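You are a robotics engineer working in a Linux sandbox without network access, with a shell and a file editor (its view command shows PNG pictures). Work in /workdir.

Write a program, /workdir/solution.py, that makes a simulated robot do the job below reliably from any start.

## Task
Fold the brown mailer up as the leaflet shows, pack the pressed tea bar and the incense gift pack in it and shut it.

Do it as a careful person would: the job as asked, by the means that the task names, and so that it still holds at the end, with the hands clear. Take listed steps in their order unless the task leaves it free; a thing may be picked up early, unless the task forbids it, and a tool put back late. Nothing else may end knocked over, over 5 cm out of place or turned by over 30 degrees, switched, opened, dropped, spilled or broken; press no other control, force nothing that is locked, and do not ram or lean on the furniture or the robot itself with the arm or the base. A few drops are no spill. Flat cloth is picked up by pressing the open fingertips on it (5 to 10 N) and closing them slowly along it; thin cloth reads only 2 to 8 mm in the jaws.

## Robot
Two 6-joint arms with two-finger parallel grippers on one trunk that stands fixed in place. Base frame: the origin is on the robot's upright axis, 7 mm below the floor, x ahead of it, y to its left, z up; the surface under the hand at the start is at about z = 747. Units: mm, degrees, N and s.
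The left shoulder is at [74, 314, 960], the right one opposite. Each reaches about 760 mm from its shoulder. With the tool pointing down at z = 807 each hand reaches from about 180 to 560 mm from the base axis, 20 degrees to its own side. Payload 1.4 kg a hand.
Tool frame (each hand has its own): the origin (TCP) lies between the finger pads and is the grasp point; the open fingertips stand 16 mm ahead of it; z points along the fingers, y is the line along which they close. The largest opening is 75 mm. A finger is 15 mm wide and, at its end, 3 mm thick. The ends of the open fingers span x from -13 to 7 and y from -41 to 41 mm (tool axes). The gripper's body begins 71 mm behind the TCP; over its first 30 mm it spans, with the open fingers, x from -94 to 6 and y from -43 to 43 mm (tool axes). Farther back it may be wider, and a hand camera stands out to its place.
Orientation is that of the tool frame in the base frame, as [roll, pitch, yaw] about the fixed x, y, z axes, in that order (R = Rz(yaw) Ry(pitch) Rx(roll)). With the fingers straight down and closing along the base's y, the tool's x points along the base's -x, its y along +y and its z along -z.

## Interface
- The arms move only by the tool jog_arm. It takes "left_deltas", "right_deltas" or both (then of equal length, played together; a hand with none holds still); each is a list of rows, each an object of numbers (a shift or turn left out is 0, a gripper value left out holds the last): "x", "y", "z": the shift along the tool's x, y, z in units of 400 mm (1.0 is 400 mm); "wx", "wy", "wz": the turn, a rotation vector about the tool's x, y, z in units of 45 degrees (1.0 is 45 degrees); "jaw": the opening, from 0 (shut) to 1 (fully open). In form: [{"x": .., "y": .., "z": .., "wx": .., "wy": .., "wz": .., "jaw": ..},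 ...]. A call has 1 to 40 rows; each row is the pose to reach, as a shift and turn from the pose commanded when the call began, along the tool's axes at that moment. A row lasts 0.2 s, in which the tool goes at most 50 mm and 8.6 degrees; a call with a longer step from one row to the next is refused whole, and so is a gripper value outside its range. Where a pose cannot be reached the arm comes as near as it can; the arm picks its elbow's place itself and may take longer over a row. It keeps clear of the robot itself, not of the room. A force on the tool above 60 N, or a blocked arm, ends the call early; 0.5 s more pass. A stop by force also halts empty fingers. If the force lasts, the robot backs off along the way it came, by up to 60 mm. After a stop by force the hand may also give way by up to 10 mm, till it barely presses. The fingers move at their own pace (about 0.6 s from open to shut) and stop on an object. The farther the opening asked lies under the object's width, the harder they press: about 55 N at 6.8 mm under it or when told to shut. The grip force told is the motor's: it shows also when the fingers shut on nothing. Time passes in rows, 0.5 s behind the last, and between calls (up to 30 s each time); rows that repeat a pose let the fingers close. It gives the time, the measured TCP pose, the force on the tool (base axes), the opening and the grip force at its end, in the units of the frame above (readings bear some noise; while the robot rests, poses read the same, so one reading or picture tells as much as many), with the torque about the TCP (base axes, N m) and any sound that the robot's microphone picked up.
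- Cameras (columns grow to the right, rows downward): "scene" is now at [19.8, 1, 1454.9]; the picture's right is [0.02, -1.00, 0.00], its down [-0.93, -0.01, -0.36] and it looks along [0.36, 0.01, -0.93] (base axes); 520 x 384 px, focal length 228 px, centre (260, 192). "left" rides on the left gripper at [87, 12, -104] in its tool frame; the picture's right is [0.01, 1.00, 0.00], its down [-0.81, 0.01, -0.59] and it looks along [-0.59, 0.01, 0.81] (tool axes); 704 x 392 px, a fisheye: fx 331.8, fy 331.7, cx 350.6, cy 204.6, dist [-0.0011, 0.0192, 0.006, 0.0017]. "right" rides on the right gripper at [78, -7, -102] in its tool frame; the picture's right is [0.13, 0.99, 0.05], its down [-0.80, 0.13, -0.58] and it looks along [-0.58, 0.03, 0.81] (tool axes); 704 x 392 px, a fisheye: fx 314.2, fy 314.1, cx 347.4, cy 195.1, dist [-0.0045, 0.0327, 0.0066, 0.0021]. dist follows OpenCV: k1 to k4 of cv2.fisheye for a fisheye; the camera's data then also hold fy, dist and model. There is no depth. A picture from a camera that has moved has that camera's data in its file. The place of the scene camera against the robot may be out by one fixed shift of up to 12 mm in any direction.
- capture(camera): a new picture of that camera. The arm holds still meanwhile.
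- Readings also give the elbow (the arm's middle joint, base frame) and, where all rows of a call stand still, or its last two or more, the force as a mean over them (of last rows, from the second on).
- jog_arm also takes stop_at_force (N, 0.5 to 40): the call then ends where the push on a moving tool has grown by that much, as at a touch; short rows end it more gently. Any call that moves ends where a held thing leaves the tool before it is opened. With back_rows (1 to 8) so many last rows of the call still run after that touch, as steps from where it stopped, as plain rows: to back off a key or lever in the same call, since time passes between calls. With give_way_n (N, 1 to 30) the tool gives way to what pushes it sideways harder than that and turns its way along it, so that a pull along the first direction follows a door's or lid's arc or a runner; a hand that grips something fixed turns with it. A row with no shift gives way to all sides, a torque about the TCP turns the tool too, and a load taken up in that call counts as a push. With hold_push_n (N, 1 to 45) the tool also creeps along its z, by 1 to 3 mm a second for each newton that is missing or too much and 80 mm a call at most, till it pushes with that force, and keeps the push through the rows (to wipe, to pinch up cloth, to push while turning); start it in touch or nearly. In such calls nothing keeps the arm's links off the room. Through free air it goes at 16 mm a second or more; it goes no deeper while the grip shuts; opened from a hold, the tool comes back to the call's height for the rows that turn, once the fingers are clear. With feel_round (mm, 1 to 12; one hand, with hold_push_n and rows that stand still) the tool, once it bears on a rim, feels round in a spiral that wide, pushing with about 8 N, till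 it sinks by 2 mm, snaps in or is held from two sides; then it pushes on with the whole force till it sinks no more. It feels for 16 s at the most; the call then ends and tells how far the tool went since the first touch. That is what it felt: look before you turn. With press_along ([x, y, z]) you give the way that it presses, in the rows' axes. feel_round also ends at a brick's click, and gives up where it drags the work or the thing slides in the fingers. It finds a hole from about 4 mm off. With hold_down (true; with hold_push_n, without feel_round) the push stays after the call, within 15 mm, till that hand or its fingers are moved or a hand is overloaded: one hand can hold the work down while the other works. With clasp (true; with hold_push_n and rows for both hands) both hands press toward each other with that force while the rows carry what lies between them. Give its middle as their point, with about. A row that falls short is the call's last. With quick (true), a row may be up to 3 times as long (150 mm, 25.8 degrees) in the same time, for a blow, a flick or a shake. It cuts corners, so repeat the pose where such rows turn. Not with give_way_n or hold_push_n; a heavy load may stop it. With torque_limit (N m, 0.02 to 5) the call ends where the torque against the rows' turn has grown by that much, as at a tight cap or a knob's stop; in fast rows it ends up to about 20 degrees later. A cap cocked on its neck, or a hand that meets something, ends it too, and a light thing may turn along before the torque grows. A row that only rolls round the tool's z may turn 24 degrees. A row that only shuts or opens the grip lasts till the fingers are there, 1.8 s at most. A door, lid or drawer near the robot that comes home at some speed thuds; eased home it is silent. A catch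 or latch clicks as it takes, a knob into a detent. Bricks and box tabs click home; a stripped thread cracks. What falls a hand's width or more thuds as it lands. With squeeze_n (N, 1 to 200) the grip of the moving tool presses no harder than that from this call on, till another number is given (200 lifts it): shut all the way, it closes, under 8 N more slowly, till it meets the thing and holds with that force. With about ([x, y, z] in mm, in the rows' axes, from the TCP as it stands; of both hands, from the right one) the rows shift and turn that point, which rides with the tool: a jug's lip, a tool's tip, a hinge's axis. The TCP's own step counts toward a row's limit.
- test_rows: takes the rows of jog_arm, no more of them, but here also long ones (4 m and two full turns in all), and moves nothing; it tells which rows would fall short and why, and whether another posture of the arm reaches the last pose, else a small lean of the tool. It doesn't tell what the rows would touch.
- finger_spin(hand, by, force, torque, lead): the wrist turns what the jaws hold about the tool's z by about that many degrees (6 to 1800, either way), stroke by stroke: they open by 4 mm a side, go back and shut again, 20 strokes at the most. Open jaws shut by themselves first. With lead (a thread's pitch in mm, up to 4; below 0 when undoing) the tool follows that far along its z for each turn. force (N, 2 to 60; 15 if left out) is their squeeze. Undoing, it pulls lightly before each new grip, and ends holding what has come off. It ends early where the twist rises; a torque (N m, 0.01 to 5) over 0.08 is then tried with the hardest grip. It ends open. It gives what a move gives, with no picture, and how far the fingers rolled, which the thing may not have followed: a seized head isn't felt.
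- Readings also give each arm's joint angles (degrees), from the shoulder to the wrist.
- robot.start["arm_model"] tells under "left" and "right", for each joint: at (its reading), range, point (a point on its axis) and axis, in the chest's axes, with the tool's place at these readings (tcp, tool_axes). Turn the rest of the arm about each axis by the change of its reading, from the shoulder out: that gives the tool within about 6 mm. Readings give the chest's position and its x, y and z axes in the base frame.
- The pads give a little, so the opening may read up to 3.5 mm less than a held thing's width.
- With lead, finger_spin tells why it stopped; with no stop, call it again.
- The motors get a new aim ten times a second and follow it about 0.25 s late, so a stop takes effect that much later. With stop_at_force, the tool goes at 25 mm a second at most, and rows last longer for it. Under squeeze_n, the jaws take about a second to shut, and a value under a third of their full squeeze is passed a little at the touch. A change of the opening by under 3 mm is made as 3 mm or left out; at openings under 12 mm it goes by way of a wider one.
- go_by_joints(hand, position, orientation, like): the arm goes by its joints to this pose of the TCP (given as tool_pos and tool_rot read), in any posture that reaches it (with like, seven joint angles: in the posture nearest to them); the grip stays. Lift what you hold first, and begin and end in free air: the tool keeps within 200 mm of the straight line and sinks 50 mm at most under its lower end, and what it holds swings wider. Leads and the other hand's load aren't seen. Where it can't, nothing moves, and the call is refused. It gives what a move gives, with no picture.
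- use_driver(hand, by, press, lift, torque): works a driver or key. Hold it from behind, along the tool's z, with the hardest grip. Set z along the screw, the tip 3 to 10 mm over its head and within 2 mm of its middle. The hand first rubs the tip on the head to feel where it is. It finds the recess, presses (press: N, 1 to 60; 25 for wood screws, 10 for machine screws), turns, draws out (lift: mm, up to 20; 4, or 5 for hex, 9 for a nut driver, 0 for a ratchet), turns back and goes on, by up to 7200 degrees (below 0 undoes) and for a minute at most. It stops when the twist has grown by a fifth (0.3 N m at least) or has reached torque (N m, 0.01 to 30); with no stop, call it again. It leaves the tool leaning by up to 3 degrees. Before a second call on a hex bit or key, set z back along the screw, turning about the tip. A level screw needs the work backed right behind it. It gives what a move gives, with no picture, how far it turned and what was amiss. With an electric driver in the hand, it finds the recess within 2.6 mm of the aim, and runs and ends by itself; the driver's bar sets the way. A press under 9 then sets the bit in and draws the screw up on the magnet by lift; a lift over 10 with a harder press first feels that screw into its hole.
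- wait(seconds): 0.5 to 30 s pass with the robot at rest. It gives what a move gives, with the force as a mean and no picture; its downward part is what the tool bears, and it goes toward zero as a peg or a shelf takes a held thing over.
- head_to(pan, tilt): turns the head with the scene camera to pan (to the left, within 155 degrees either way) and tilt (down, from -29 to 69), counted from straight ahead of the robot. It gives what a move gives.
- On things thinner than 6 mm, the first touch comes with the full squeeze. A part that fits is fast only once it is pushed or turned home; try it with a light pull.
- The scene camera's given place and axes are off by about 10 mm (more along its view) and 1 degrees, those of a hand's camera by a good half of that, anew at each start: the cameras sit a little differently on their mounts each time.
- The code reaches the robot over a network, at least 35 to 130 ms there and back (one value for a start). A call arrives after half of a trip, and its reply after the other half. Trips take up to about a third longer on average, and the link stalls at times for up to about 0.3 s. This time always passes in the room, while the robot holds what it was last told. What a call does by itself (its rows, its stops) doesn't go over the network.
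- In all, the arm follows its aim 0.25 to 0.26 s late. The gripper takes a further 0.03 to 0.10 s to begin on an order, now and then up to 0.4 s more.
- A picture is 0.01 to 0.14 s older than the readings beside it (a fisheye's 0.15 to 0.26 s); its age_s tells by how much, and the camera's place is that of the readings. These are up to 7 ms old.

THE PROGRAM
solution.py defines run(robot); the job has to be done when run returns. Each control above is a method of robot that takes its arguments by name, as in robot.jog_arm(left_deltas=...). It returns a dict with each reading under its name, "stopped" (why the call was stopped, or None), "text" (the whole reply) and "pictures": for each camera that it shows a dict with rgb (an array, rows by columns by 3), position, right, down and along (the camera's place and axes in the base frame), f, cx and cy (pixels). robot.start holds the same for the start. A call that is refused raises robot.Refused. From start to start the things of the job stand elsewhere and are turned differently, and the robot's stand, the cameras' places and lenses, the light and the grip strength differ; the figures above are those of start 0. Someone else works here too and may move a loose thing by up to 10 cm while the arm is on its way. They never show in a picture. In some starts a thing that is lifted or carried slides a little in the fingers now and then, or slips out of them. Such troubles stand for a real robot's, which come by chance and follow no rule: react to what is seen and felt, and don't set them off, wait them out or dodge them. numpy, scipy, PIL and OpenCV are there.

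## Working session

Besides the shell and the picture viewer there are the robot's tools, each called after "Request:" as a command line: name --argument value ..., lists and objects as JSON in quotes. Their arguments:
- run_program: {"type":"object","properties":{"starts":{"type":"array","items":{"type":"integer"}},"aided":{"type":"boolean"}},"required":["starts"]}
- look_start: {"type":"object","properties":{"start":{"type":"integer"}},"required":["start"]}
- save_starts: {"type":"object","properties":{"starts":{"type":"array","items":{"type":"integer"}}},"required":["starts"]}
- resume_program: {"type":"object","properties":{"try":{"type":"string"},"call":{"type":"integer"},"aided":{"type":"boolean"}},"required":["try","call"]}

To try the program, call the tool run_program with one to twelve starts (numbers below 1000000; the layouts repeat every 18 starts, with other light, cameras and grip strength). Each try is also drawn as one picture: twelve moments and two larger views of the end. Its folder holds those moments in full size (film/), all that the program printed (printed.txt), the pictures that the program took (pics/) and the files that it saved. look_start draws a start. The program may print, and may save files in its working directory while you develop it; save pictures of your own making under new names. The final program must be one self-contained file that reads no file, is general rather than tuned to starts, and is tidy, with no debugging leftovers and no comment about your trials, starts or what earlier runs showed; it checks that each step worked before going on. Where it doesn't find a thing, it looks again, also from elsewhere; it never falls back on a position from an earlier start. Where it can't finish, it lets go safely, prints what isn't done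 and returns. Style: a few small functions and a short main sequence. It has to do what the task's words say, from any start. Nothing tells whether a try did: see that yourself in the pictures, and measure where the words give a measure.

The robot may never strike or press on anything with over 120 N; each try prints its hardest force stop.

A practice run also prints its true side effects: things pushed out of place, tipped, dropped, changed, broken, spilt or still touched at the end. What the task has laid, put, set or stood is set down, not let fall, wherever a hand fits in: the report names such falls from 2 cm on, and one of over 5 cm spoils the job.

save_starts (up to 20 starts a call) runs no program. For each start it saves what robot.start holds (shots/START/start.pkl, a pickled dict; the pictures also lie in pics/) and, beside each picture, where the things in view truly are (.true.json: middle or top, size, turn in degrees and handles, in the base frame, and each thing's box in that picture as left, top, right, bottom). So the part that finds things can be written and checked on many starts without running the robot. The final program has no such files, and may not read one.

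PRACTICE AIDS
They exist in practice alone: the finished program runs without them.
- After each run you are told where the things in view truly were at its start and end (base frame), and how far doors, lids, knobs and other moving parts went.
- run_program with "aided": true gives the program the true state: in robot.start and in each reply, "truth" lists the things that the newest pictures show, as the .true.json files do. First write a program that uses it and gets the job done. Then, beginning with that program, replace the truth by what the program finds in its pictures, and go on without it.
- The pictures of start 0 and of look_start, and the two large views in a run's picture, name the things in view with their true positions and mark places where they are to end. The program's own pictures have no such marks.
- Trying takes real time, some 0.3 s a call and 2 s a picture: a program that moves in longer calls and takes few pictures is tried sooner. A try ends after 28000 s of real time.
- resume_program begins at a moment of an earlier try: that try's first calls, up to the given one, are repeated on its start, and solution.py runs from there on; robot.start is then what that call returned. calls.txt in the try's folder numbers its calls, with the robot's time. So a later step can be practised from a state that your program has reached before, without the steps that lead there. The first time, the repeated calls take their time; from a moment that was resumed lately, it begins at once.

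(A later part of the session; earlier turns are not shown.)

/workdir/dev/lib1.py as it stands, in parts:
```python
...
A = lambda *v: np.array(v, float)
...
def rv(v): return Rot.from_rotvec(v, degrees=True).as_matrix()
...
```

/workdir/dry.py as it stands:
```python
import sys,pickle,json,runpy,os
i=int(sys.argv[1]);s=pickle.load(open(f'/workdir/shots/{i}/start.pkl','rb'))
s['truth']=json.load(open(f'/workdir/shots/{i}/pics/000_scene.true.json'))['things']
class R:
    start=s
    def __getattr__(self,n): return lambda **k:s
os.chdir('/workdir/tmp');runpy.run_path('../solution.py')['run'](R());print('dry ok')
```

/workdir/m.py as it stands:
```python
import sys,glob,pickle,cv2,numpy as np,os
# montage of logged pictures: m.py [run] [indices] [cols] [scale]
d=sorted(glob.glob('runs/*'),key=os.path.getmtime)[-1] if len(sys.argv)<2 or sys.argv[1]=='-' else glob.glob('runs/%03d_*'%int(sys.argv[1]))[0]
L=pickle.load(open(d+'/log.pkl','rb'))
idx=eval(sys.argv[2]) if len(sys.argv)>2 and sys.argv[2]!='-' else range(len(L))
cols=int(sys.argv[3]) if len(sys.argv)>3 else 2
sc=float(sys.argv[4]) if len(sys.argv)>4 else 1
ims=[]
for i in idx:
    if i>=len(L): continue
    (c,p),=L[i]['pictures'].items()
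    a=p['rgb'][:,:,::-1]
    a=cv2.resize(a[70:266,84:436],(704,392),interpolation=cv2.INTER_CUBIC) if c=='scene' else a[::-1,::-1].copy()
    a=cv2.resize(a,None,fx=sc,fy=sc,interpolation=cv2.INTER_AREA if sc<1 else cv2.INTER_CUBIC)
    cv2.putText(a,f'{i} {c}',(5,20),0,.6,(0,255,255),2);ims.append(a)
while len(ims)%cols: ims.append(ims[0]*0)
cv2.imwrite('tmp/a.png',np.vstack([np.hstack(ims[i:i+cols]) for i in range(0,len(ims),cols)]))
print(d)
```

```bash
cd /workdir; for d in runs/014*; do tail -n +9 $d/out.txt | sed 's/M\[.*t0//; s/g0.0//' ; done
```

```text
8 r [206   0  18] e[-8.6  1.9  4.2] F[ 8 -1  3] g40.6 |  
9 r [195   0  71] e[-37.5   0.1   0.8] F[ 1 -1 -2] g40.1 |  
10 r [222   0  77] e[-1.3 -1.6 -2. ] F[0 2 0] g40.1 |  
11 r [248   0   9] e[-1.   1.  -0.2] F[ 0 -1  1]  |  
12 r [162   0  17] e[31.3  9.2 -5.9] F[16  0  4]  |  
13 r [145   0  47] e[ 31.4   6.8 -16.4] F[15  0  2]  | Ri=9 Rt=8 
14 r [161   0  22] e[19.9  6.5 -4.6] F[ 9 -2  2]  | Ri=3 Rt=3 
15 r [130   0  56] e[-1.1  6.1 14.1] F[3 0 4]  | Ri=77 Rt=11 
16 r [159   0  27] e[-1.8  0.   3.8] F[-1 -1  1]  | Ri=37 Ro=1 Rt=1 
17 r [104   0  58] e[ 6.2  0.6 -6. ] F[4 2 0]  | Ri=38 Ro=39 Rt=2 
18 r [156   0  34] e[ 0.8  0.9 -0.2] F[ 0 -2  1]  | Ri=37 Ro=16 Rt=1 
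19 r [104   0  58] e[ 5.5 -1.1 -5.6] F[3 0 1]  | Ri=38 Ro=40 Rt=1 
20 r [156   0  34] e[ 0.2  0.2 -0.5] F[-1 -1  2]  | Ri=37 Ro=17 Rt=1 
21 r [104   0  58] e[ 5.8 -1.8 -5.7] F[3 2 0]  | Ri=38 Ro=39 Rt=2 
22 r [156   0  34] e[ 0.4 -0.1 -0.6] F[ 0 -2  1]  | Ri=37 Ro=18 Rt=1 
23 r [104   0  58] e[ 6.  -1.9 -6.1] F[3 1 0]  | Ri=38 Ro=39 Rt=2 
wait 20
24 r [156   0  34] e[ 0.1 -0.3  0.6] F[-2 -2  1]  | Ri=37 Ro=20 Rt=1 
25 r [104   0  58] e[ 5.5 -2.7 -5.7] F[3 0 1]  | Ri=38 Ro=40 Rt=2 
26 r [156   0  34] e[ 1.  -0.4 -0.6] F[ 0 -1  1]  | Ri=37 Ro=20 Rt=1 
27 r [77  0 52] e[ 4.   7.5 22.2] F[7 1 8]  | Ri=38 Ro=66 Rt=-1 
28 r [151   0  40] e[-0.8  0.1 -0.6] F[-1 -2  0]  | Ri=38 Ro=30 Rt=-1 
29 r [57  0 34] e[-3.5  4.3  5.3] F[-1  2  0]  | Ri=37 Ro=79 Rt=-1 
30 r [146   0  46] e[-0.2  0.5 -1.3] F[-1  0  0]  | Ri=37 Ro=49 Rt=-1 
31 r [57  0 34] e[2.7 0.7 0.4] F[ 2 -1  0]  | Ri=37 Ro=74 Rt=-1 
32 r [146   0  46] e[-0.7  0.3  0.3] F[-1 -2  1]  | Ri=37 Ro=49 Rt=-1 
33 r [51  0 18] e[1.7 0.3 1.4] F[ 2 -2  0]  | Ri=37 Ro=91 Rt=1 
34 r [142   0  49] e[-0.3  0.9  0.1] F[ 0 -2  0]  | Ri=37 Ro=49 Rt=1 
35 r [51  0 18] e[ 4.1 -0.3 -2.8] F[ 0 -1 19]  | Ri=38 Ro=90 Rt=2 
36 r [142   0  49] e[ 0.3  1.4 -0.4] F[-1 -1  1]  | Ri=37 Ro=49 Rt=1 
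37 r [51  0 18] e[ 4.1  0.1 -2.7] F[ 0 -1 19]  | Ri=38 Ro=90 Rt=2 
wait 15
38 r [142   0  49] e[-0.6  1.  -0.1] F[ 0 -1  1]  | Ri=37 Ro=49 Rt=1 
Ri=37 Ro=49 Rt=1 
8 r [206   0  19] e[-12.4  -0.4   5.1] F[ 5 -1  0] g40.4 |  
9 r [195   0  71] e[-15.8  -3.3  -3.3] F[4 0 0] g40.2 | Ri=14 Ro=7 Rt=15 
10 r [222   0  77] e[-0.5 -0.1  0.3] F[1 1 0] g40.0 | Lbe=1 Lfe=1 Lo=1 
11 r [248   0   9] e[-1.8 -0.2  0.6] F[ 0 -2  1]  | Lbe=1 Lfe=1 Lo=1 
12 r [162   0  17] e[21.3  6.2 -5.7] F[11  0  2]  | Lbe=1 Lfe=1 
13 r [145   0  47] e[20.   6.1 -2.4] F[10  1  4]  | Lbe=1 Lfe=1 Ri=20 Rt=14 
14 r [161   0  22] e[ 0.5 -1.2  2. ] F[ 0 -1  1]  | Lbe=1 Lfe=1 Ri=8 
15 r [130   0  56] e[ 1.4 -0.6 -1.3] F[ 0  2 -1]  | Lbe=1 Lfe=1 Ri=8 
16 r [159   0  27] e[ 0.4  1.2 -0.4] F[ 0 -1  1]  | Lbe=1 Lfe=1 Ri=8 
17 r [104   0  58] e[ 0.9 -3.1 -3.9] F[ 0  2 -1]  | Lbe=1 Lfe=1 Ri=8 
18 r [156   0  34] e[0.2 1.2 1. ] F[-1 -1  1]  | Lbe=1 Lfe=1 Ri=8 
19 r [104   0  58] e[ 0.2 -1.4 -1.9] F[ 0  2 -1]  | Lbe=1 Lfe=1 Ri=8 
20 r [156   0  34] e[ 1.  -0.1 -0.9] F[ 0 -1  1]  | Lbe=1 Lfe=1 Ri=8 
21 r [104   0  58] e[-0.4 -1.9 -2.9] F[-1  2 -1]  | Lbe=1 Lfe=1 Ri=8 
22 r [156   0  34] e[0.  0.3 0.8] F[-1 -1  1]  | Lbe=1 Lfe=1 Ri=8 
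23 r [104   0  58] e[ 1.  -2.9 -4.4] F[ 0  1 -1]  | Lbe=1 Lfe=1 Ri=8 
wait 20
24 r [156   0  34] e[ 0.1  1.2 -0.7] F[-1 -2  1]  | Lbe=1 Lfe=1 Ri=8 
25 r [104   0  58] e[-0.4 -1.3 -0.8] F[ 0  1 -1]  | Lbe=1 Lfe=1 Ri=8 
26 r [156   0  34] e[ 0.9 -0.1  0.2] F[-1 -1  0]  | Lbe=1 Lfe=1 Ri=8 
27 r [77  0 52] e[-0.6 -2.  -0.8] F[ 0 -1  0]  | Lbe=1 Lfe=1 Ri=8 
28 r [151   0  40] e[0.6 0.8 0.5] F[-1 -2  1]  | Lbe=1 Lfe=1 Ri=8 
29 r [57  0 34] e[-0.1 -1.1 -0.7] F[ 1 -3  0]  | Lbe=1 Lfe=1 Ri=8 
30 r [146   0  46] e[-0.1 -0.1 -0.7] F[-1 -1  0]  | Lbe=1 Lfe=1 Ri=8 
31 r [57  0 34] e[-0.5 -1.   0.1] F[ 0 -2  1]  | Lbe=1 Lfe=1 Ri=8 
32 r [146   0  46] e[ 0.9  0.6 -0.6] F[ 0 -2  2]  | Lbe=1 Lfe=1 Ri=8 
33 r [51  0 18] e[0.3 0.1 4. ] F[ 2 -2  2]  | Lbe=1 Lfe=1 Ri=8 
34 r [142   0  49] e[-0.5  0.4  0.1] F[ 0 -2  1]  | Lbe=1 Lfe=1 Ri=8 
35 r [51  0 18] e[ 0.8 -0.8  0. ] F[ 0  1 20]  | Lbe=1 Lfe=1 Ri=8 
36 r [142   0  49] e[-0.1  0.6  0.8] F[-1 -1  1]  | Lbe=1 Lfe=1 Ri=8 
37 r [51  0 18] e[ 2.  -0.6 -0.1] F[-1 -2 20]  | Lbe=1 Lfe=1 Ri=8 
wait 15
38 r [142   0  49] e[ 0.4  1.1 -1. ] F[-2 -2  1]  | Lbe=1 Lfe=1 Ri=8 
Lbe=1 Lfe=1 Ri=8 
```

```bash
cd /workdir
cd tmp; cat > v1.py <<'E'
import sys,builtins;sys.path.insert(0,'../dev')
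from lib1 import *
print=builtins.print
from scipy.optimize import least_squares
from scipy.ndimage import map_coordinates
def camof(p): return np.array(p['position']),np.c_[p['right'],p['down'],p['along']]
def proj(p,c,C,P):
    Q=(P-c)@C
    if 'dist' not in p: return Q[...,:2]/Q[...,2:]*p['f']+[p['cx'],p['cy']]
    r=np.hypot(Q[...,0],Q[...,1])+1e-9;t=np.arctan2(r,Q[...,2]);k=p['dist']
    d=t*(1+k[0]*t**2+k[1]*t**4+k[2]*t**6+k[3]*t**8)/r
    return Q[...,:2]*d[...,None]*[p['f'],p['fy']]+[p['cx'],p['cy']]
def rect(p,c,C,z=3,s=3,box=(-240,240,-130,290)):
    u,v=np.meshgrid(np.arange(box[0],box[1],1/s),np.arange(box[3],box[2],-1/s))
    px=proj(p,c,C,np.dstack([u,v,u*0+z])).astype('f4')
    return cv2.remap(p['rgb'],px[...,0],px[...,1],cv2.INTER_CUBIC)
if __name__=='__main__':
    L=pickle.load(open('../runs/005_start0/log.pkl','rb'))
    p=L[0]['pictures']['scene'];c,C=camof(p);M=rv(Z*-88.8);O=A(326,63,747)
    a=rect(p,M.T@(c-O),M.T@C,s=2)
    for u in range(-200,201,50): cv2.line(a,((u+240)*2,0),((u+240)*2,900),(255,255,0),1)
    for v in range(-100,281,50): cv2.line(a,(0,(290-v)*2),(1000,(290-v)*2),(255,255,0),1)
    cv2.imwrite('a.png',a[:,:,::-1])
E
python3 v1.py
```

```text
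(no output)
```

View /workdir/tmp/a.png

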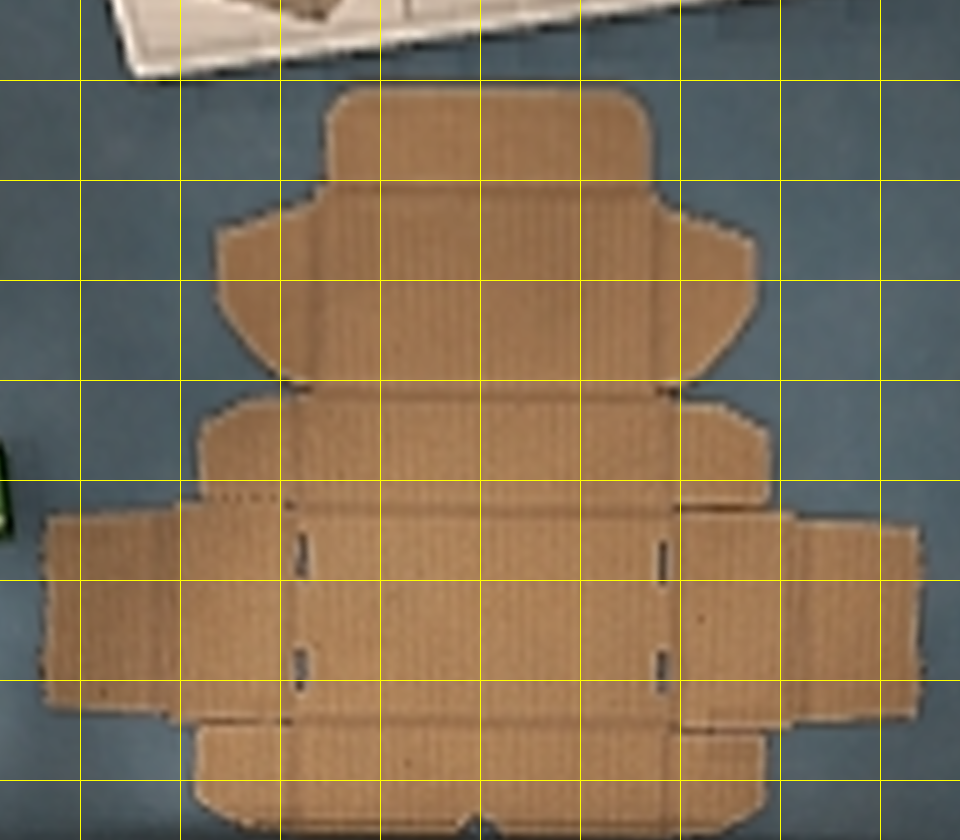

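```bash
cd /workdir && ls && cat dev/lib1.py && ls dev tmp runs
```

```text
dev
dry.py
m.py
o
pics
runs
shots
solution.py
start0
tmp
import numpy as np, cv2, pickle, time
from scipy.spatial.transform import Rotation as Rot
np.set_printoptions(precision=1, suppress=True, linewidth=200)
A = lambda *v: np.array(v, float)
X, Y, Z = np.eye(3)
def unit(v): return np.asarray(v, float) / np.linalg.norm(v)
def rv(v): return Rot.from_rotvec(v, degrees=True).as_matrix()
def torv(R): return Rot.from_matrix(R).as_rotvec(degrees=True)
def eul(e): return Rot.from_euler('xyz', e, degrees=True).as_matrix()
def cosd(a): return np.cos(np.radians(a))
def sind(a): return np.sin(np.radians(a))
def frame(z, x):
    z = unit(z); x = unit(np.asarray(x, float) - z * np.dot(x, z))
    return np.c_[x, np.cross(z, x), z]
DOWN = frame([0, 0, -1], [-1, 0, 0])
SIDE = {'left': 1, 'right': -1}
LIM = np.array([[-148, 173], [-88, 118], [16, 175], [-88, 88], [2, 178], [-118, 118.]])
def ik(h, p, R):
    s = SIDE[h]
    w = p - 44 * R[:, 0] - 166.3 * R[:, 2] - A(60, 300 * s, 960)
    a = np.degrees(np.arctan2(w[1], w[0]))
    ph, ps, ch = Rot.from_matrix(rv(-a * Z) @ R @ DOWN.T).as_euler('YXZ', degrees=True)
    r, z = np.hypot(w[0], w[1]) - 20 + 74 * sind(ph), w[2] + 74 * cosd(ph)
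    d = np.hypot(r, z); L1, L2 = 264., 252.24
    c = (d * d - L1 * L1 - L2 * L2) / (2 * L1 * L2)
    e = np.degrees(np.arccos(min(c, 1))) - max(0, c - 1) * 300
    q2 = np.degrees(np.arctan2(r, z) - np.arctan2(L2 * sind(max(e,0)), L1 + L2 * cosd(max(e,0))))
    q3 = e + 13.76
    return A(-s * a, q2, q3, ph + 180 - q2 - q3, 90 + s * ps, s * ch)
def margin(h, p, R):
    q = ik(h, p, R)
    return min((q - LIM[:, 0]).min(), (LIM[:, 1] - q).min())
SHORT = {'front wall':'F','back wall':'B','lid':'Lid','tuck flap':'Tk'}
for _s in ('left','right'):
    for _n,_k in (('front ear','fe'),('back ear','be'),('outer wall','o'),('wall top','t'),('inner wall','i'),('lid wing','w')): SHORT[_s+' '+_n]=_s[0].upper()+_k
_out = open('out.txt', 'w')
def print(*a): _out.write(' '.join(map(str, a)) + '\n'); _out.flush()

def fk(h, q):
    s = SIDE[h]; Ra = rv(-s * q[0] * Z); ph = q[1] + q[2] + q[3] - 180
    w = A(20, 0, 0) + rv(Y * q[1]) @ A(0, 0, 264) + rv(Y * (q[1] + q[2] - 90)) @ A(245, 0, 60) + rv(Y * ph) @ A(0, 0, -74)
    R = Ra @ Rot.from_euler('YXZ', [ph, s * (q[4] - 90), s * q[5]], degrees=True).as_matrix() @ DOWN
    return A(60, 300 * s, 960) + Ra @ w + R @ A(44, 0, 166.3), R
def jac(h, q):
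    p, R = fk(h, q); J = []
    for e in np.eye(6) * 1e-3:
        a, B = fk(h, q + e); J.append((a + B[:, 2] * 12 - p - R[:, 2] * 12) / 1000 / np.radians(1e-3))
    return np.array(J).T
KP = A(80, 80, 80, 10, 10, 10); DEAD = A(.27, .75, .55, .47, .47, .42)
class Bot:
    def __init__(s, robot):
        s.r = robot; s.last = robot.start; s.log = []; s.data = []; s.n = 0; s.T = {}
        if 'left_tool_pos' not in s.last: s.last = robot.wait(seconds=0.5); s.n += 1
        s.cmd = {h: s.pose(h) for h in SIDE}
        s.des = {h: (*s.pose(h), None, A(0, 0, 0)) for h in SIDE}
        s.way = {h: np.zeros(6) for h in SIDE}
        s.truth(s.last)
    def truth(s, r):
        for t in r.get('truth', []): s.T[t['name']] = t
        return ' '.join('%s=%.0f' % (SHORT[t['name'][13:]], t['now']) for t in sorted(r.get('truth', []), key=lambda t: t['name']) if 'now' in t and abs(t['now']) > .5) + ''.join(' M%s %.0f t%s' % (A(*t['centre']).astype(int), t['yaw'], t['tilt']) for t in r.get('truth', []) if t['name'] == 'brown mailer')
    def pose(s, h): return np.array(s.last[h + '_tool_pos']), eul(s.last[h + '_tool_rot'])
    def show(s, h):
        p, R = s.pose(h); c, C = s.des[h][:2]
        M = getattr(s, 'M', np.eye(3)); O = getattr(s, 'O', 0)
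        return '%s %s e%s F%s g%s' % (h[0], (M.T @ (c - O)).round().astype(int), M.T @ (p - c), (M.T @ s.last[h + '_force']).round().astype(int), s.last[h + '_finger_gap'])
    def move(s, speed=30, turn=6, hold=0, **kw):
        tg = {h: kw.pop(h) for h in SIDE if h in kw}
        tg = {h: [(*w, A(0, 0, 0))[:4] for w in (v if isinstance(v, list) else [v])] for h, v in tg.items()}
        rows = {h: [] for h in tg}; cur = dict(s.des); way = dict(s.way)
        for k in range(max(map(len, tg.values()))):
            n = 1
            for h in tg:
                p, R, j, F = tg[h][min(k, len(tg[h]) - 1)]; c, C, _, G = cur[h]
                n = max(n, int(np.ceil(np.linalg.norm(p - c) / speed + np.linalg.norm(F - G) / 8)), int(np.ceil(np.linalg.norm(torv(C.T @ R)) / turn + np.linalg.norm(F - G) / 4)))
            for h in tg:
                p, R, j, F = tg[h][min(k, len(tg[h]) - 1)]; c, C, _, G = cur[h]; q0 = ik(h, c, C)
                for i in range(1, n + 1):
                    q = ik(h, c + (p - c) * i / n, C @ rv(torv(C.T @ R) * i / n))
                    if min((q - LIM[:, 0]).min(), (LIM[:, 1] - q).min()) < 0: raise RuntimeError('unreachable %s %s %s' % (h, p, q))
                    way[h] = np.clip(way[h] + (q - q0) / .1, -1, 1); q0 = q
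                    rows[h].append((*fk(h, q + way[h] * DEAD + np.degrees(jac(h, q).T @ (G + (F - G) * i / n) / KP)), j))
                cur[h] = p, R, j, F
        s.des = cur; s.way = way
        for h in tg: rows[h] += rows[h][-1:] * hold
        for k in range(0, len(rows[h]), 40):
            for h in tg:
                c, C = s.cmd[h]; out = []
                for p, R, j in rows[h][k:k + 40]:
                    row = dict(zip(('x', 'y', 'z', 'wx', 'wy', 'wz'), map(float, np.r_[C.T @ (p - c) / 400, torv(C.T @ R) / 45])))
                    if j is not None: row['jaw'] = j / 75
                    out.append(row)
                kw[h + '_deltas'] = out; s.cmd[h] = p, R
            s.last = s.r.jog_arm(**kw); s.n += 1
        ex = [l for l in s.last['text'].split('\n') if not l.startswith(('left_','right_','left joints','right joints','chest','head','clock'))]
        print(s.n, *[s.show(h) for h in tg], '|', s.truth(s.last), *ex)
        return s.last
    def snap(s, cam):
        r = s.r.capture(camera=cam); s.n += 1
        print(s.n, 'snap', len(s.log), cam, s.truth(r))
        s.log.append(dict(r, state={k: v for k, v in s.last.items() if k != 'pictures'})); pickle.dump(s.log, open('log.pkl', 'wb'))
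        return r
    def mailer(s):
        m = s.T['brown mailer']; s.O = A(*m['centre'][:2], m['foot_top_z'][0]); s.M = rv(Z * m['yaw'])
    def W(s, *p): return s.O + s.M @ A(*p)
dev:
e1.py
e2.py
e3.py
e4.py
e5.py
e6.py
e7.py
e8.py
e9.py
lib0.py
lib1.py

runs:
003_start0
004_start0
005_start0
005_start17
006_start17
007_start17
008_start17
009_start17
010_start17
011_start17
012_start17
013_start17
014_start17
014_start35

tmp:
a.png
all0.png
all1.png
b.png
id.py
k.py
log.pkl
out.txt
v1.py
```

View /workdir/start0/pics/000_scene.png

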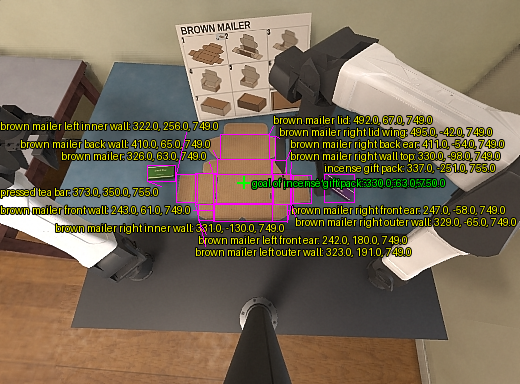

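```bash
cd /workdir && cat tmp/v1.py && cat m.py && cat dry.py && cat o && cat dev/e9.py && ls runs/005_start0 runs/005_start0/pics | head -60 && python3 -c "
import json
t=json.load(open('shots/0/pics/000_scene.true.json'))
for x in (t if isinstance(t,list) else t.items()): print(x)
"; ls shots/0 shots/0/pics
```

```text
import sys,builtins;sys.path.insert(0,'../dev')
from lib1 import *
print=builtins.print
from scipy.optimize import least_squares
from scipy.ndimage import map_coordinates
def camof(p): return np.array(p['position']),np.c_[p['right'],p['down'],p['along']]
def proj(p,c,C,P):
    Q=(P-c)@C
    if 'dist' not in p: return Q[...,:2]/Q[...,2:]*p['f']+[p['cx'],p['cy']]
    r=np.hypot(Q[...,0],Q[...,1])+1e-9;t=np.arctan2(r,Q[...,2]);k=p['dist']
    d=t*(1+k[0]*t**2+k[1]*t**4+k[2]*t**6+k[3]*t**8)/r
    return Q[...,:2]*d[...,None]*[p['f'],p['fy']]+[p['cx'],p['cy']]
def rect(p,c,C,z=3,s=3,box=(-240,240,-130,290)):
    u,v=np.meshgrid(np.arange(box[0],box[1],1/s),np.arange(box[3],box[2],-1/s))
    px=proj(p,c,C,np.dstack([u,v,u*0+z])).astype('f4')
    return cv2.remap(p['rgb'],px[...,0],px[...,1],cv2.INTER_CUBIC)
if __name__=='__main__':
    L=pickle.load(open('../runs/005_start0/log.pkl','rb'))
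    p=L[0]['pictures']['scene'];c,C=camof(p);M=rv(Z*-88.8);O=A(326,63,747)
    a=rect(p,M.T@(c-O),M.T@C,s=2)
    for u in range(-200,201,50): cv2.line(a,((u+240)*2,0),((u+240)*2,900),(255,255,0),1)
    for v in range(-100,281,50): cv2.line(a,(0,(290-v)*2),(1000,(290-v)*2),(255,255,0),1)
    cv2.imwrite('a.png',a[:,:,::-1])
import sys,glob,pickle,cv2,numpy as np,os
# montage of logged pictures: m.py [run] [indices] [cols] [scale]
d=sorted(glob.glob('runs/*'),key=os.path.getmtime)[-1] if len(sys.argv)<2 or sys.argv[1]=='-' else glob.glob('runs/%03d_*'%int(sys.argv[1]))[0]
L=pickle.load(open(d+'/log.pkl','rb'))
idx=eval(sys.argv[2]) if len(sys.argv)>2 and sys.argv[2]!='-' else range(len(L))
cols=int(sys.argv[3]) if len(sys.argv)>3 else 2
sc=float(sys.argv[4]) if len(sys.argv)>4 else 1
ims=[]
for i in idx:
    if i>=len(L): continue
    (c,p),=L[i]['pictures'].items()
    a=p['rgb'][:,:,::-1]
    a=cv2.resize(a[70:266,84:436],(704,392),interpolation=cv2.INTER_CUBIC) if c=='scene' else a[::-1,::-1].copy()
    a=cv2.resize(a,None,fx=sc,fy=sc,interpolation=cv2.INTER_AREA if sc<1 else cv2.INTER_CUBIC)
    cv2.putText(a,f'{i} {c}',(5,20),0,.6,(0,255,255),2);ims.append(a)
while len(ims)%cols: ims.append(ims[0]*0)
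cv2.imwrite('tmp/a.png',np.vstack([np.hstack(ims[i:i+cols]) for i in range(0,len(ims),cols)]))
print(d)
import sys,pickle,json,runpy,os
i=int(sys.argv[1]);s=pickle.load(open(f'/workdir/shots/{i}/start.pkl','rb'))
s['truth']=json.load(open(f'/workdir/shots/{i}/pics/000_scene.true.json'))['things']
class R:
    start=s
    def __getattr__(self,n): return lambda **k:s
os.chdir('/workdir/tmp');runpy.run_path('../solution.py')['run'](R());print('dry ok')
#!/bin/bash
d=$(ls -dt /workdir/runs/* | head -1); date; echo $d; cat $d/out.txt | tail -n ${1:-80}; tail -5 $d/printed.txt
def run(robot):
    b = Bot(robot); b.mailer(); W = b.W; M = b.M
    park = {h:(A(300,300*SIDE[h],950),DOWN,75) for h in SIDE}
    b.move(**park); b.snap('scene')
    RL = M@frame([0.3,0,-1],[0,-1,0])
    tip = lambda p,R,y=0: p-R@A(0,y,16)
    RL = M@frame([0.3,0,-1],[-1,0,0])
    b.move(left=(tip(W(-80,0,60),RL),RL,70))
    b.move(left=(tip(W(-80,0,0),RL),RL,70), speed=10)
    b.move(left=(tip(W(-80,0,3),RL),RL,70,A(0,0,-30)))
    def arc(a,f=4,r=123,dz=0): 
        d = A(cosd(a),0,sind(a)); return (tip(W(*(A(98,0,z0+dz)+r*d)),R,ty),R,g,M@(-f*d))
    th=15;N=10
    R = M@frame([-sind(th),0,-cosd(th)],[0,-1,0]); g=40; ty = g/2*np.sign(-R[2,1])
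    b.move(right=(tip(W(232,0,30),R,ty),R,g))
    b.move(right=(tip(W(232,0,-4),R,ty),R,g), speed=10)
    p,Rm = b.pose('right'); z0 = (p+Rm@A(0,ty,16)-b.O)[2]; print('z0',z0); z0=np.clip(z0,-9,9)
    b.move(right=[arc(0,0,134),arc(0,0,119,-1),arc(0,N,123,-2)],speed=3)
    b.move(right=[arc(10,N),arc(24,N)],speed=5)
    b.move(right=[arc(24,0),arc(22,0,150)])
    def P(a,r=50,f=0):
        th=np.interp(a,[0,100,180],[65,65,10]); R=M@frame([-sind(th),0,-cosd(th)],[0,-1,0])
        return (tip(W(98+r*cosd(a),0,z0+2+r*sind(a)),R),R,0,A(0,0,-f))
    b.move(right=[P(8,140),P(0,135)],speed=15)
    b.move(right=[P(0,100),P(10)],speed=8)
    a0=10
    for a,t,f in ((50,0,0),(70,0,0),(100,0,0),(100,0,0),(100,0,0),(100,20,0),(100,0,0),(130,0,0),(160,0,0),(160,0,0),(180,0,0),(180,0,20),(180,15,20)):
        b.move(right=[P(x) for x in np.linspace(a0,a,6)]+[P(a,50,f)],speed=15)
        if t: b.last=robot.wait(seconds=t);print('wait',t)
        a0=a*.3
        b.move(right=[P(x) for x in np.linspace(a,a0,6)],speed=15,hold=3)
    b.last=robot.wait(seconds=20);print(b.truth(b.last))
runs/005_start0:
calls.txt
data.pkl
film
film.png
log.pkl
out.txt
pics
printed.txt
solution.py

runs/005_start0/pics:
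000_left.json
000_left.png
000_right.json
000_right.png
000_scene.json
000_scene.png
002_scene.json
002_scene.png
004_left.json
004_left.png
008_left.json
008_left.png
010_left.json
010_left.png
014_left.json
014_left.png
016_left.json
016_left.png
019_left.json
019_left.png
022_left.json
022_left.png
025_left.json
025_left.png
028_left.json
028_left.png
031_left.json
031_left.png
034_left.json
034_left.png
037_left.json
037_left.png
040_left.json
040_left.png
043_left.json
043_left.png
061_right.json
061_right.png
065_right.json
065_right.png
067_right.json
067_right.png
071_right.json
071_right.png
073_right.json
073_right.png
077_right.json
077_right.png
('time_s', 0.0)
('things', [{'name': 'brown mailer', 'centre': [326.0, 63.0, 749.0], 'size': [196.0, 108.0, 3.0], 'yaw': -89.0, 'tilt': 0, 'foot_top_z': [747.0, 750.0], 'box': [213, 174, 273, 204]}, {'name': 'pressed tea bar', 'centre': [373.0, 350.0, 755.0], 'size': [90.0, 45.0, 16.0], 'yaw': -83.0, 'tilt': 0, 'foot_top_z': [747.0, 763.0], 'box': [147, 165, 175, 181]}, {'name': 'brown mailer inside', 'top': [330.0, 63.0, 750.0], 'size': [152.0, 81.0], 'yaw': -89.0}, {'name': 'incense gift pack', 'centre': [337.0, -251.0, 755.0], 'size': [112.0, 35.0, 16.0], 'yaw': 53.0, 'tilt': 0, 'foot_top_z': [747.0, 764.0], 'box': [324, 174, 354, 202]}, {'name': 'brown mailer right front ear', 'centre': [247.0, -58.0, 749.0], 'handles': [[251.0, -76.0, 749.0]], 'moves': 'turns', 'axis': [-1.0, -0.02, 0.0], 'pivot': [244.0, -34.0, 749.0], 'now': -0.0, 'shut_open': [90.0, 0.0], 'box': [272, 204, 287, 221]}, {'name': 'brown mailer right wall top', 'centre': [330.0, -98.0, 749.0], 'moves': 'turns', 'axis': [-1.0, -0.02, 0.0], 'pivot': [330.0, -94.0, 749.0], 'now': 0.0, 'shut_open': [90.0, 0.0], 'box': [290, 175, 293, 203]}, {'name': 'brown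 mailer right outer wall', 'centre': [329.0, -65.0, 749.0], 'moves': 'turns', 'axis': [-1.0, -0.02, 0.0], 'pivot': [329.0, -35.0, 749.0], 'now': -0.0, 'shut_open': [90.0, 0.0], 'box': [272, 174, 291, 204]}, {'name': 'brown mailer right inner wall', 'centre': [331.0, -130.0, 749.0], 'handles': [[331.0, -152.0, 749.0]], 'moves': 'turns', 'axis': [-1.0, -0.02, 0.0], 'pivot': [330.0, -101.0, 749.0], 'now': 0.0, 'shut_open': [90.0, 0.0], 'box': [291, 175, 311, 203]}, {'name': 'brown mailer front wall', 'centre': [243.0, 61.0, 749.0], 'moves': 'turns', 'axis': [-0.02, 1.0, 0.0], 'pivot': [272.0, 62.0, 749.0], 'now': 0.0, 'shut_open': [90.0, 0.0], 'box': [213, 203, 272, 221]}, {'name': 'brown mailer right back ear', 'centre': [411.0, -54.0, 749.0], 'handles': [[408.0, -72.0, 749.0]], 'moves': 'turns', 'axis': [-1.0, -0.02, 0.0], 'pivot': [413.0, -30.0, 749.0], 'now': 0.0, 'shut_open': [90.0, 0.0], 'box': [271, 160, 286, 174]}, {'name': 'brown mailer back wall', 'centre': [410.0, 65.0, 749.0], 'moves': 'turns', 'axis': [0.02, -1.0, 0.0], 'pivot': [380.0, 64.0, 749.0], 'now': -0.0, 'shut_open': [90.0, 0.0], 'box': [217, 159, 272, 174]}, {'name': 'brown mailer right lid wing', 'centre': [495.0, -42.0, 749.0], 'handles': [[506.0, -62.0, 749.0]], 'moves': 'turns', 'axis': [-1.0, -0.02, 0.0], 'pivot': [492.0, -20.0, 749.0], 'now': 0.0, 'shut_open': [90.0, 0.0], 'box': [269, 136, 275, 159]}, {'name': 'brown mailer left front ear', 'centre': [242.0, 180.0, 749.0], 'handles': [[245.0, 198.0, 749.0]], 'moves': 'turns', 'axis': [1.0, 0.02, 0.0], 'pivot': [240.0, 156.0, 749.0], 'now': -0.0, 'shut_open': [90.0, 0.0], 'box': [198, 204, 214, 220]}, {'name': 'brown mailer left inner wall', 'centre': [322.0, 256.0, 749.0], 'handles': [[321.0, 277.0, 749.0]], 'moves': 'turns', 'axis': [1.0, 0.02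, 0.0], 'pivot': [323.0, 227.0, 749.0], 'now': 0.0, 'shut_open': [90.0, 0.0], 'box': [176, 174, 197, 202]}, {'name': 'brown mailer lid', 'centre': [492.0, 67.0, 749.0], 'moves': 'turns', 'axis': [0.02, -1.0, 0.0], 'pivot': [439.0, 65.0, 749.0], 'now': -0.0, 'shut_open': [90.0, 0.0], 'box': [220, 134, 269, 159]}, {'name': 'brown mailer left outer wall', 'centre': [323.0, 191.0, 749.0], 'moves': 'turns', 'axis': [1.0, 0.02, 0.0], 'pivot': [324.0, 161.0, 749.0], 'now': -0.0, 'shut_open': [90.0, 0.0], 'box': [195, 173, 216, 204]}])
shots/0:
pics
start.pkl

shots/0/pics:
000_left.json
000_left.png
000_left.true.json
000_right.json
000_right.png
000_right.true.json
000_scene.json
000_scene.png
000_scene.true.json
```

```bash
cd /workdir && rm -f tmp/a.png; python3 - <<'E'
import pickle,cv2,numpy as np
L=pickle.load(open('runs/005_start17/log.pkl','rb'))
ims=[]
for i in [1,3,5,8,15,17,20,24]:
    (c,p),=L[i]['pictures'].items()
    a=p['rgb'][::-1,::-1,::-1].copy(); cv2.putText(a,f'{i} {c}',(5,20),0,.6,(0,255,255),2);ims.append(a)
cv2.imwrite('tmp/a.png',np.vstack([np.hstack(ims[i:i+2]) for i in range(0,8,2)]))
print(L[1].keys(), {k:v for k,v in L[1]['pictures']['left'].items() if k!='rgb'})
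print(L[1]['state'].keys())
E
```

```text
dict_keys(['stopped', 'text', 'taken', 'truth', 'pictures', 'state']) {'position': array([260.1, 164.8, 912.4]), 'right': array([0.5074, 0.6851, 0.5226]), 'down': array([ 0.4752, -0.7285,  0.4935]), 'along': array([ 0.7188, -0.0021, -0.6952]), 'f': 316.1, 'cx': 354.1, 'cy': 196.3, 'fy': 316.0, 'dist': array([-0.0094,  0.0169,  0.0054,  0.0023]), 'model': 'fisheye', 'age_s': 0.208}
dict_keys(['stopped', 'text', 'clock', 'left_tool_pos', 'left_tool_rot', 'left_force', 'left_torque', 'left_finger_gap', 'left_gripper_force', 'left_joint angles', 'left_elbow', 'right_tool_pos', 'right_tool_rot', 'right_force', 'right_torque', 'right_finger_gap', 'right_gripper_force', 'right_joint angles', 'right_elbow', "left joints allow a turn about the tool's z of", 'chest position', 'chest axes', 'head pan, tilt', 'truth'])
```

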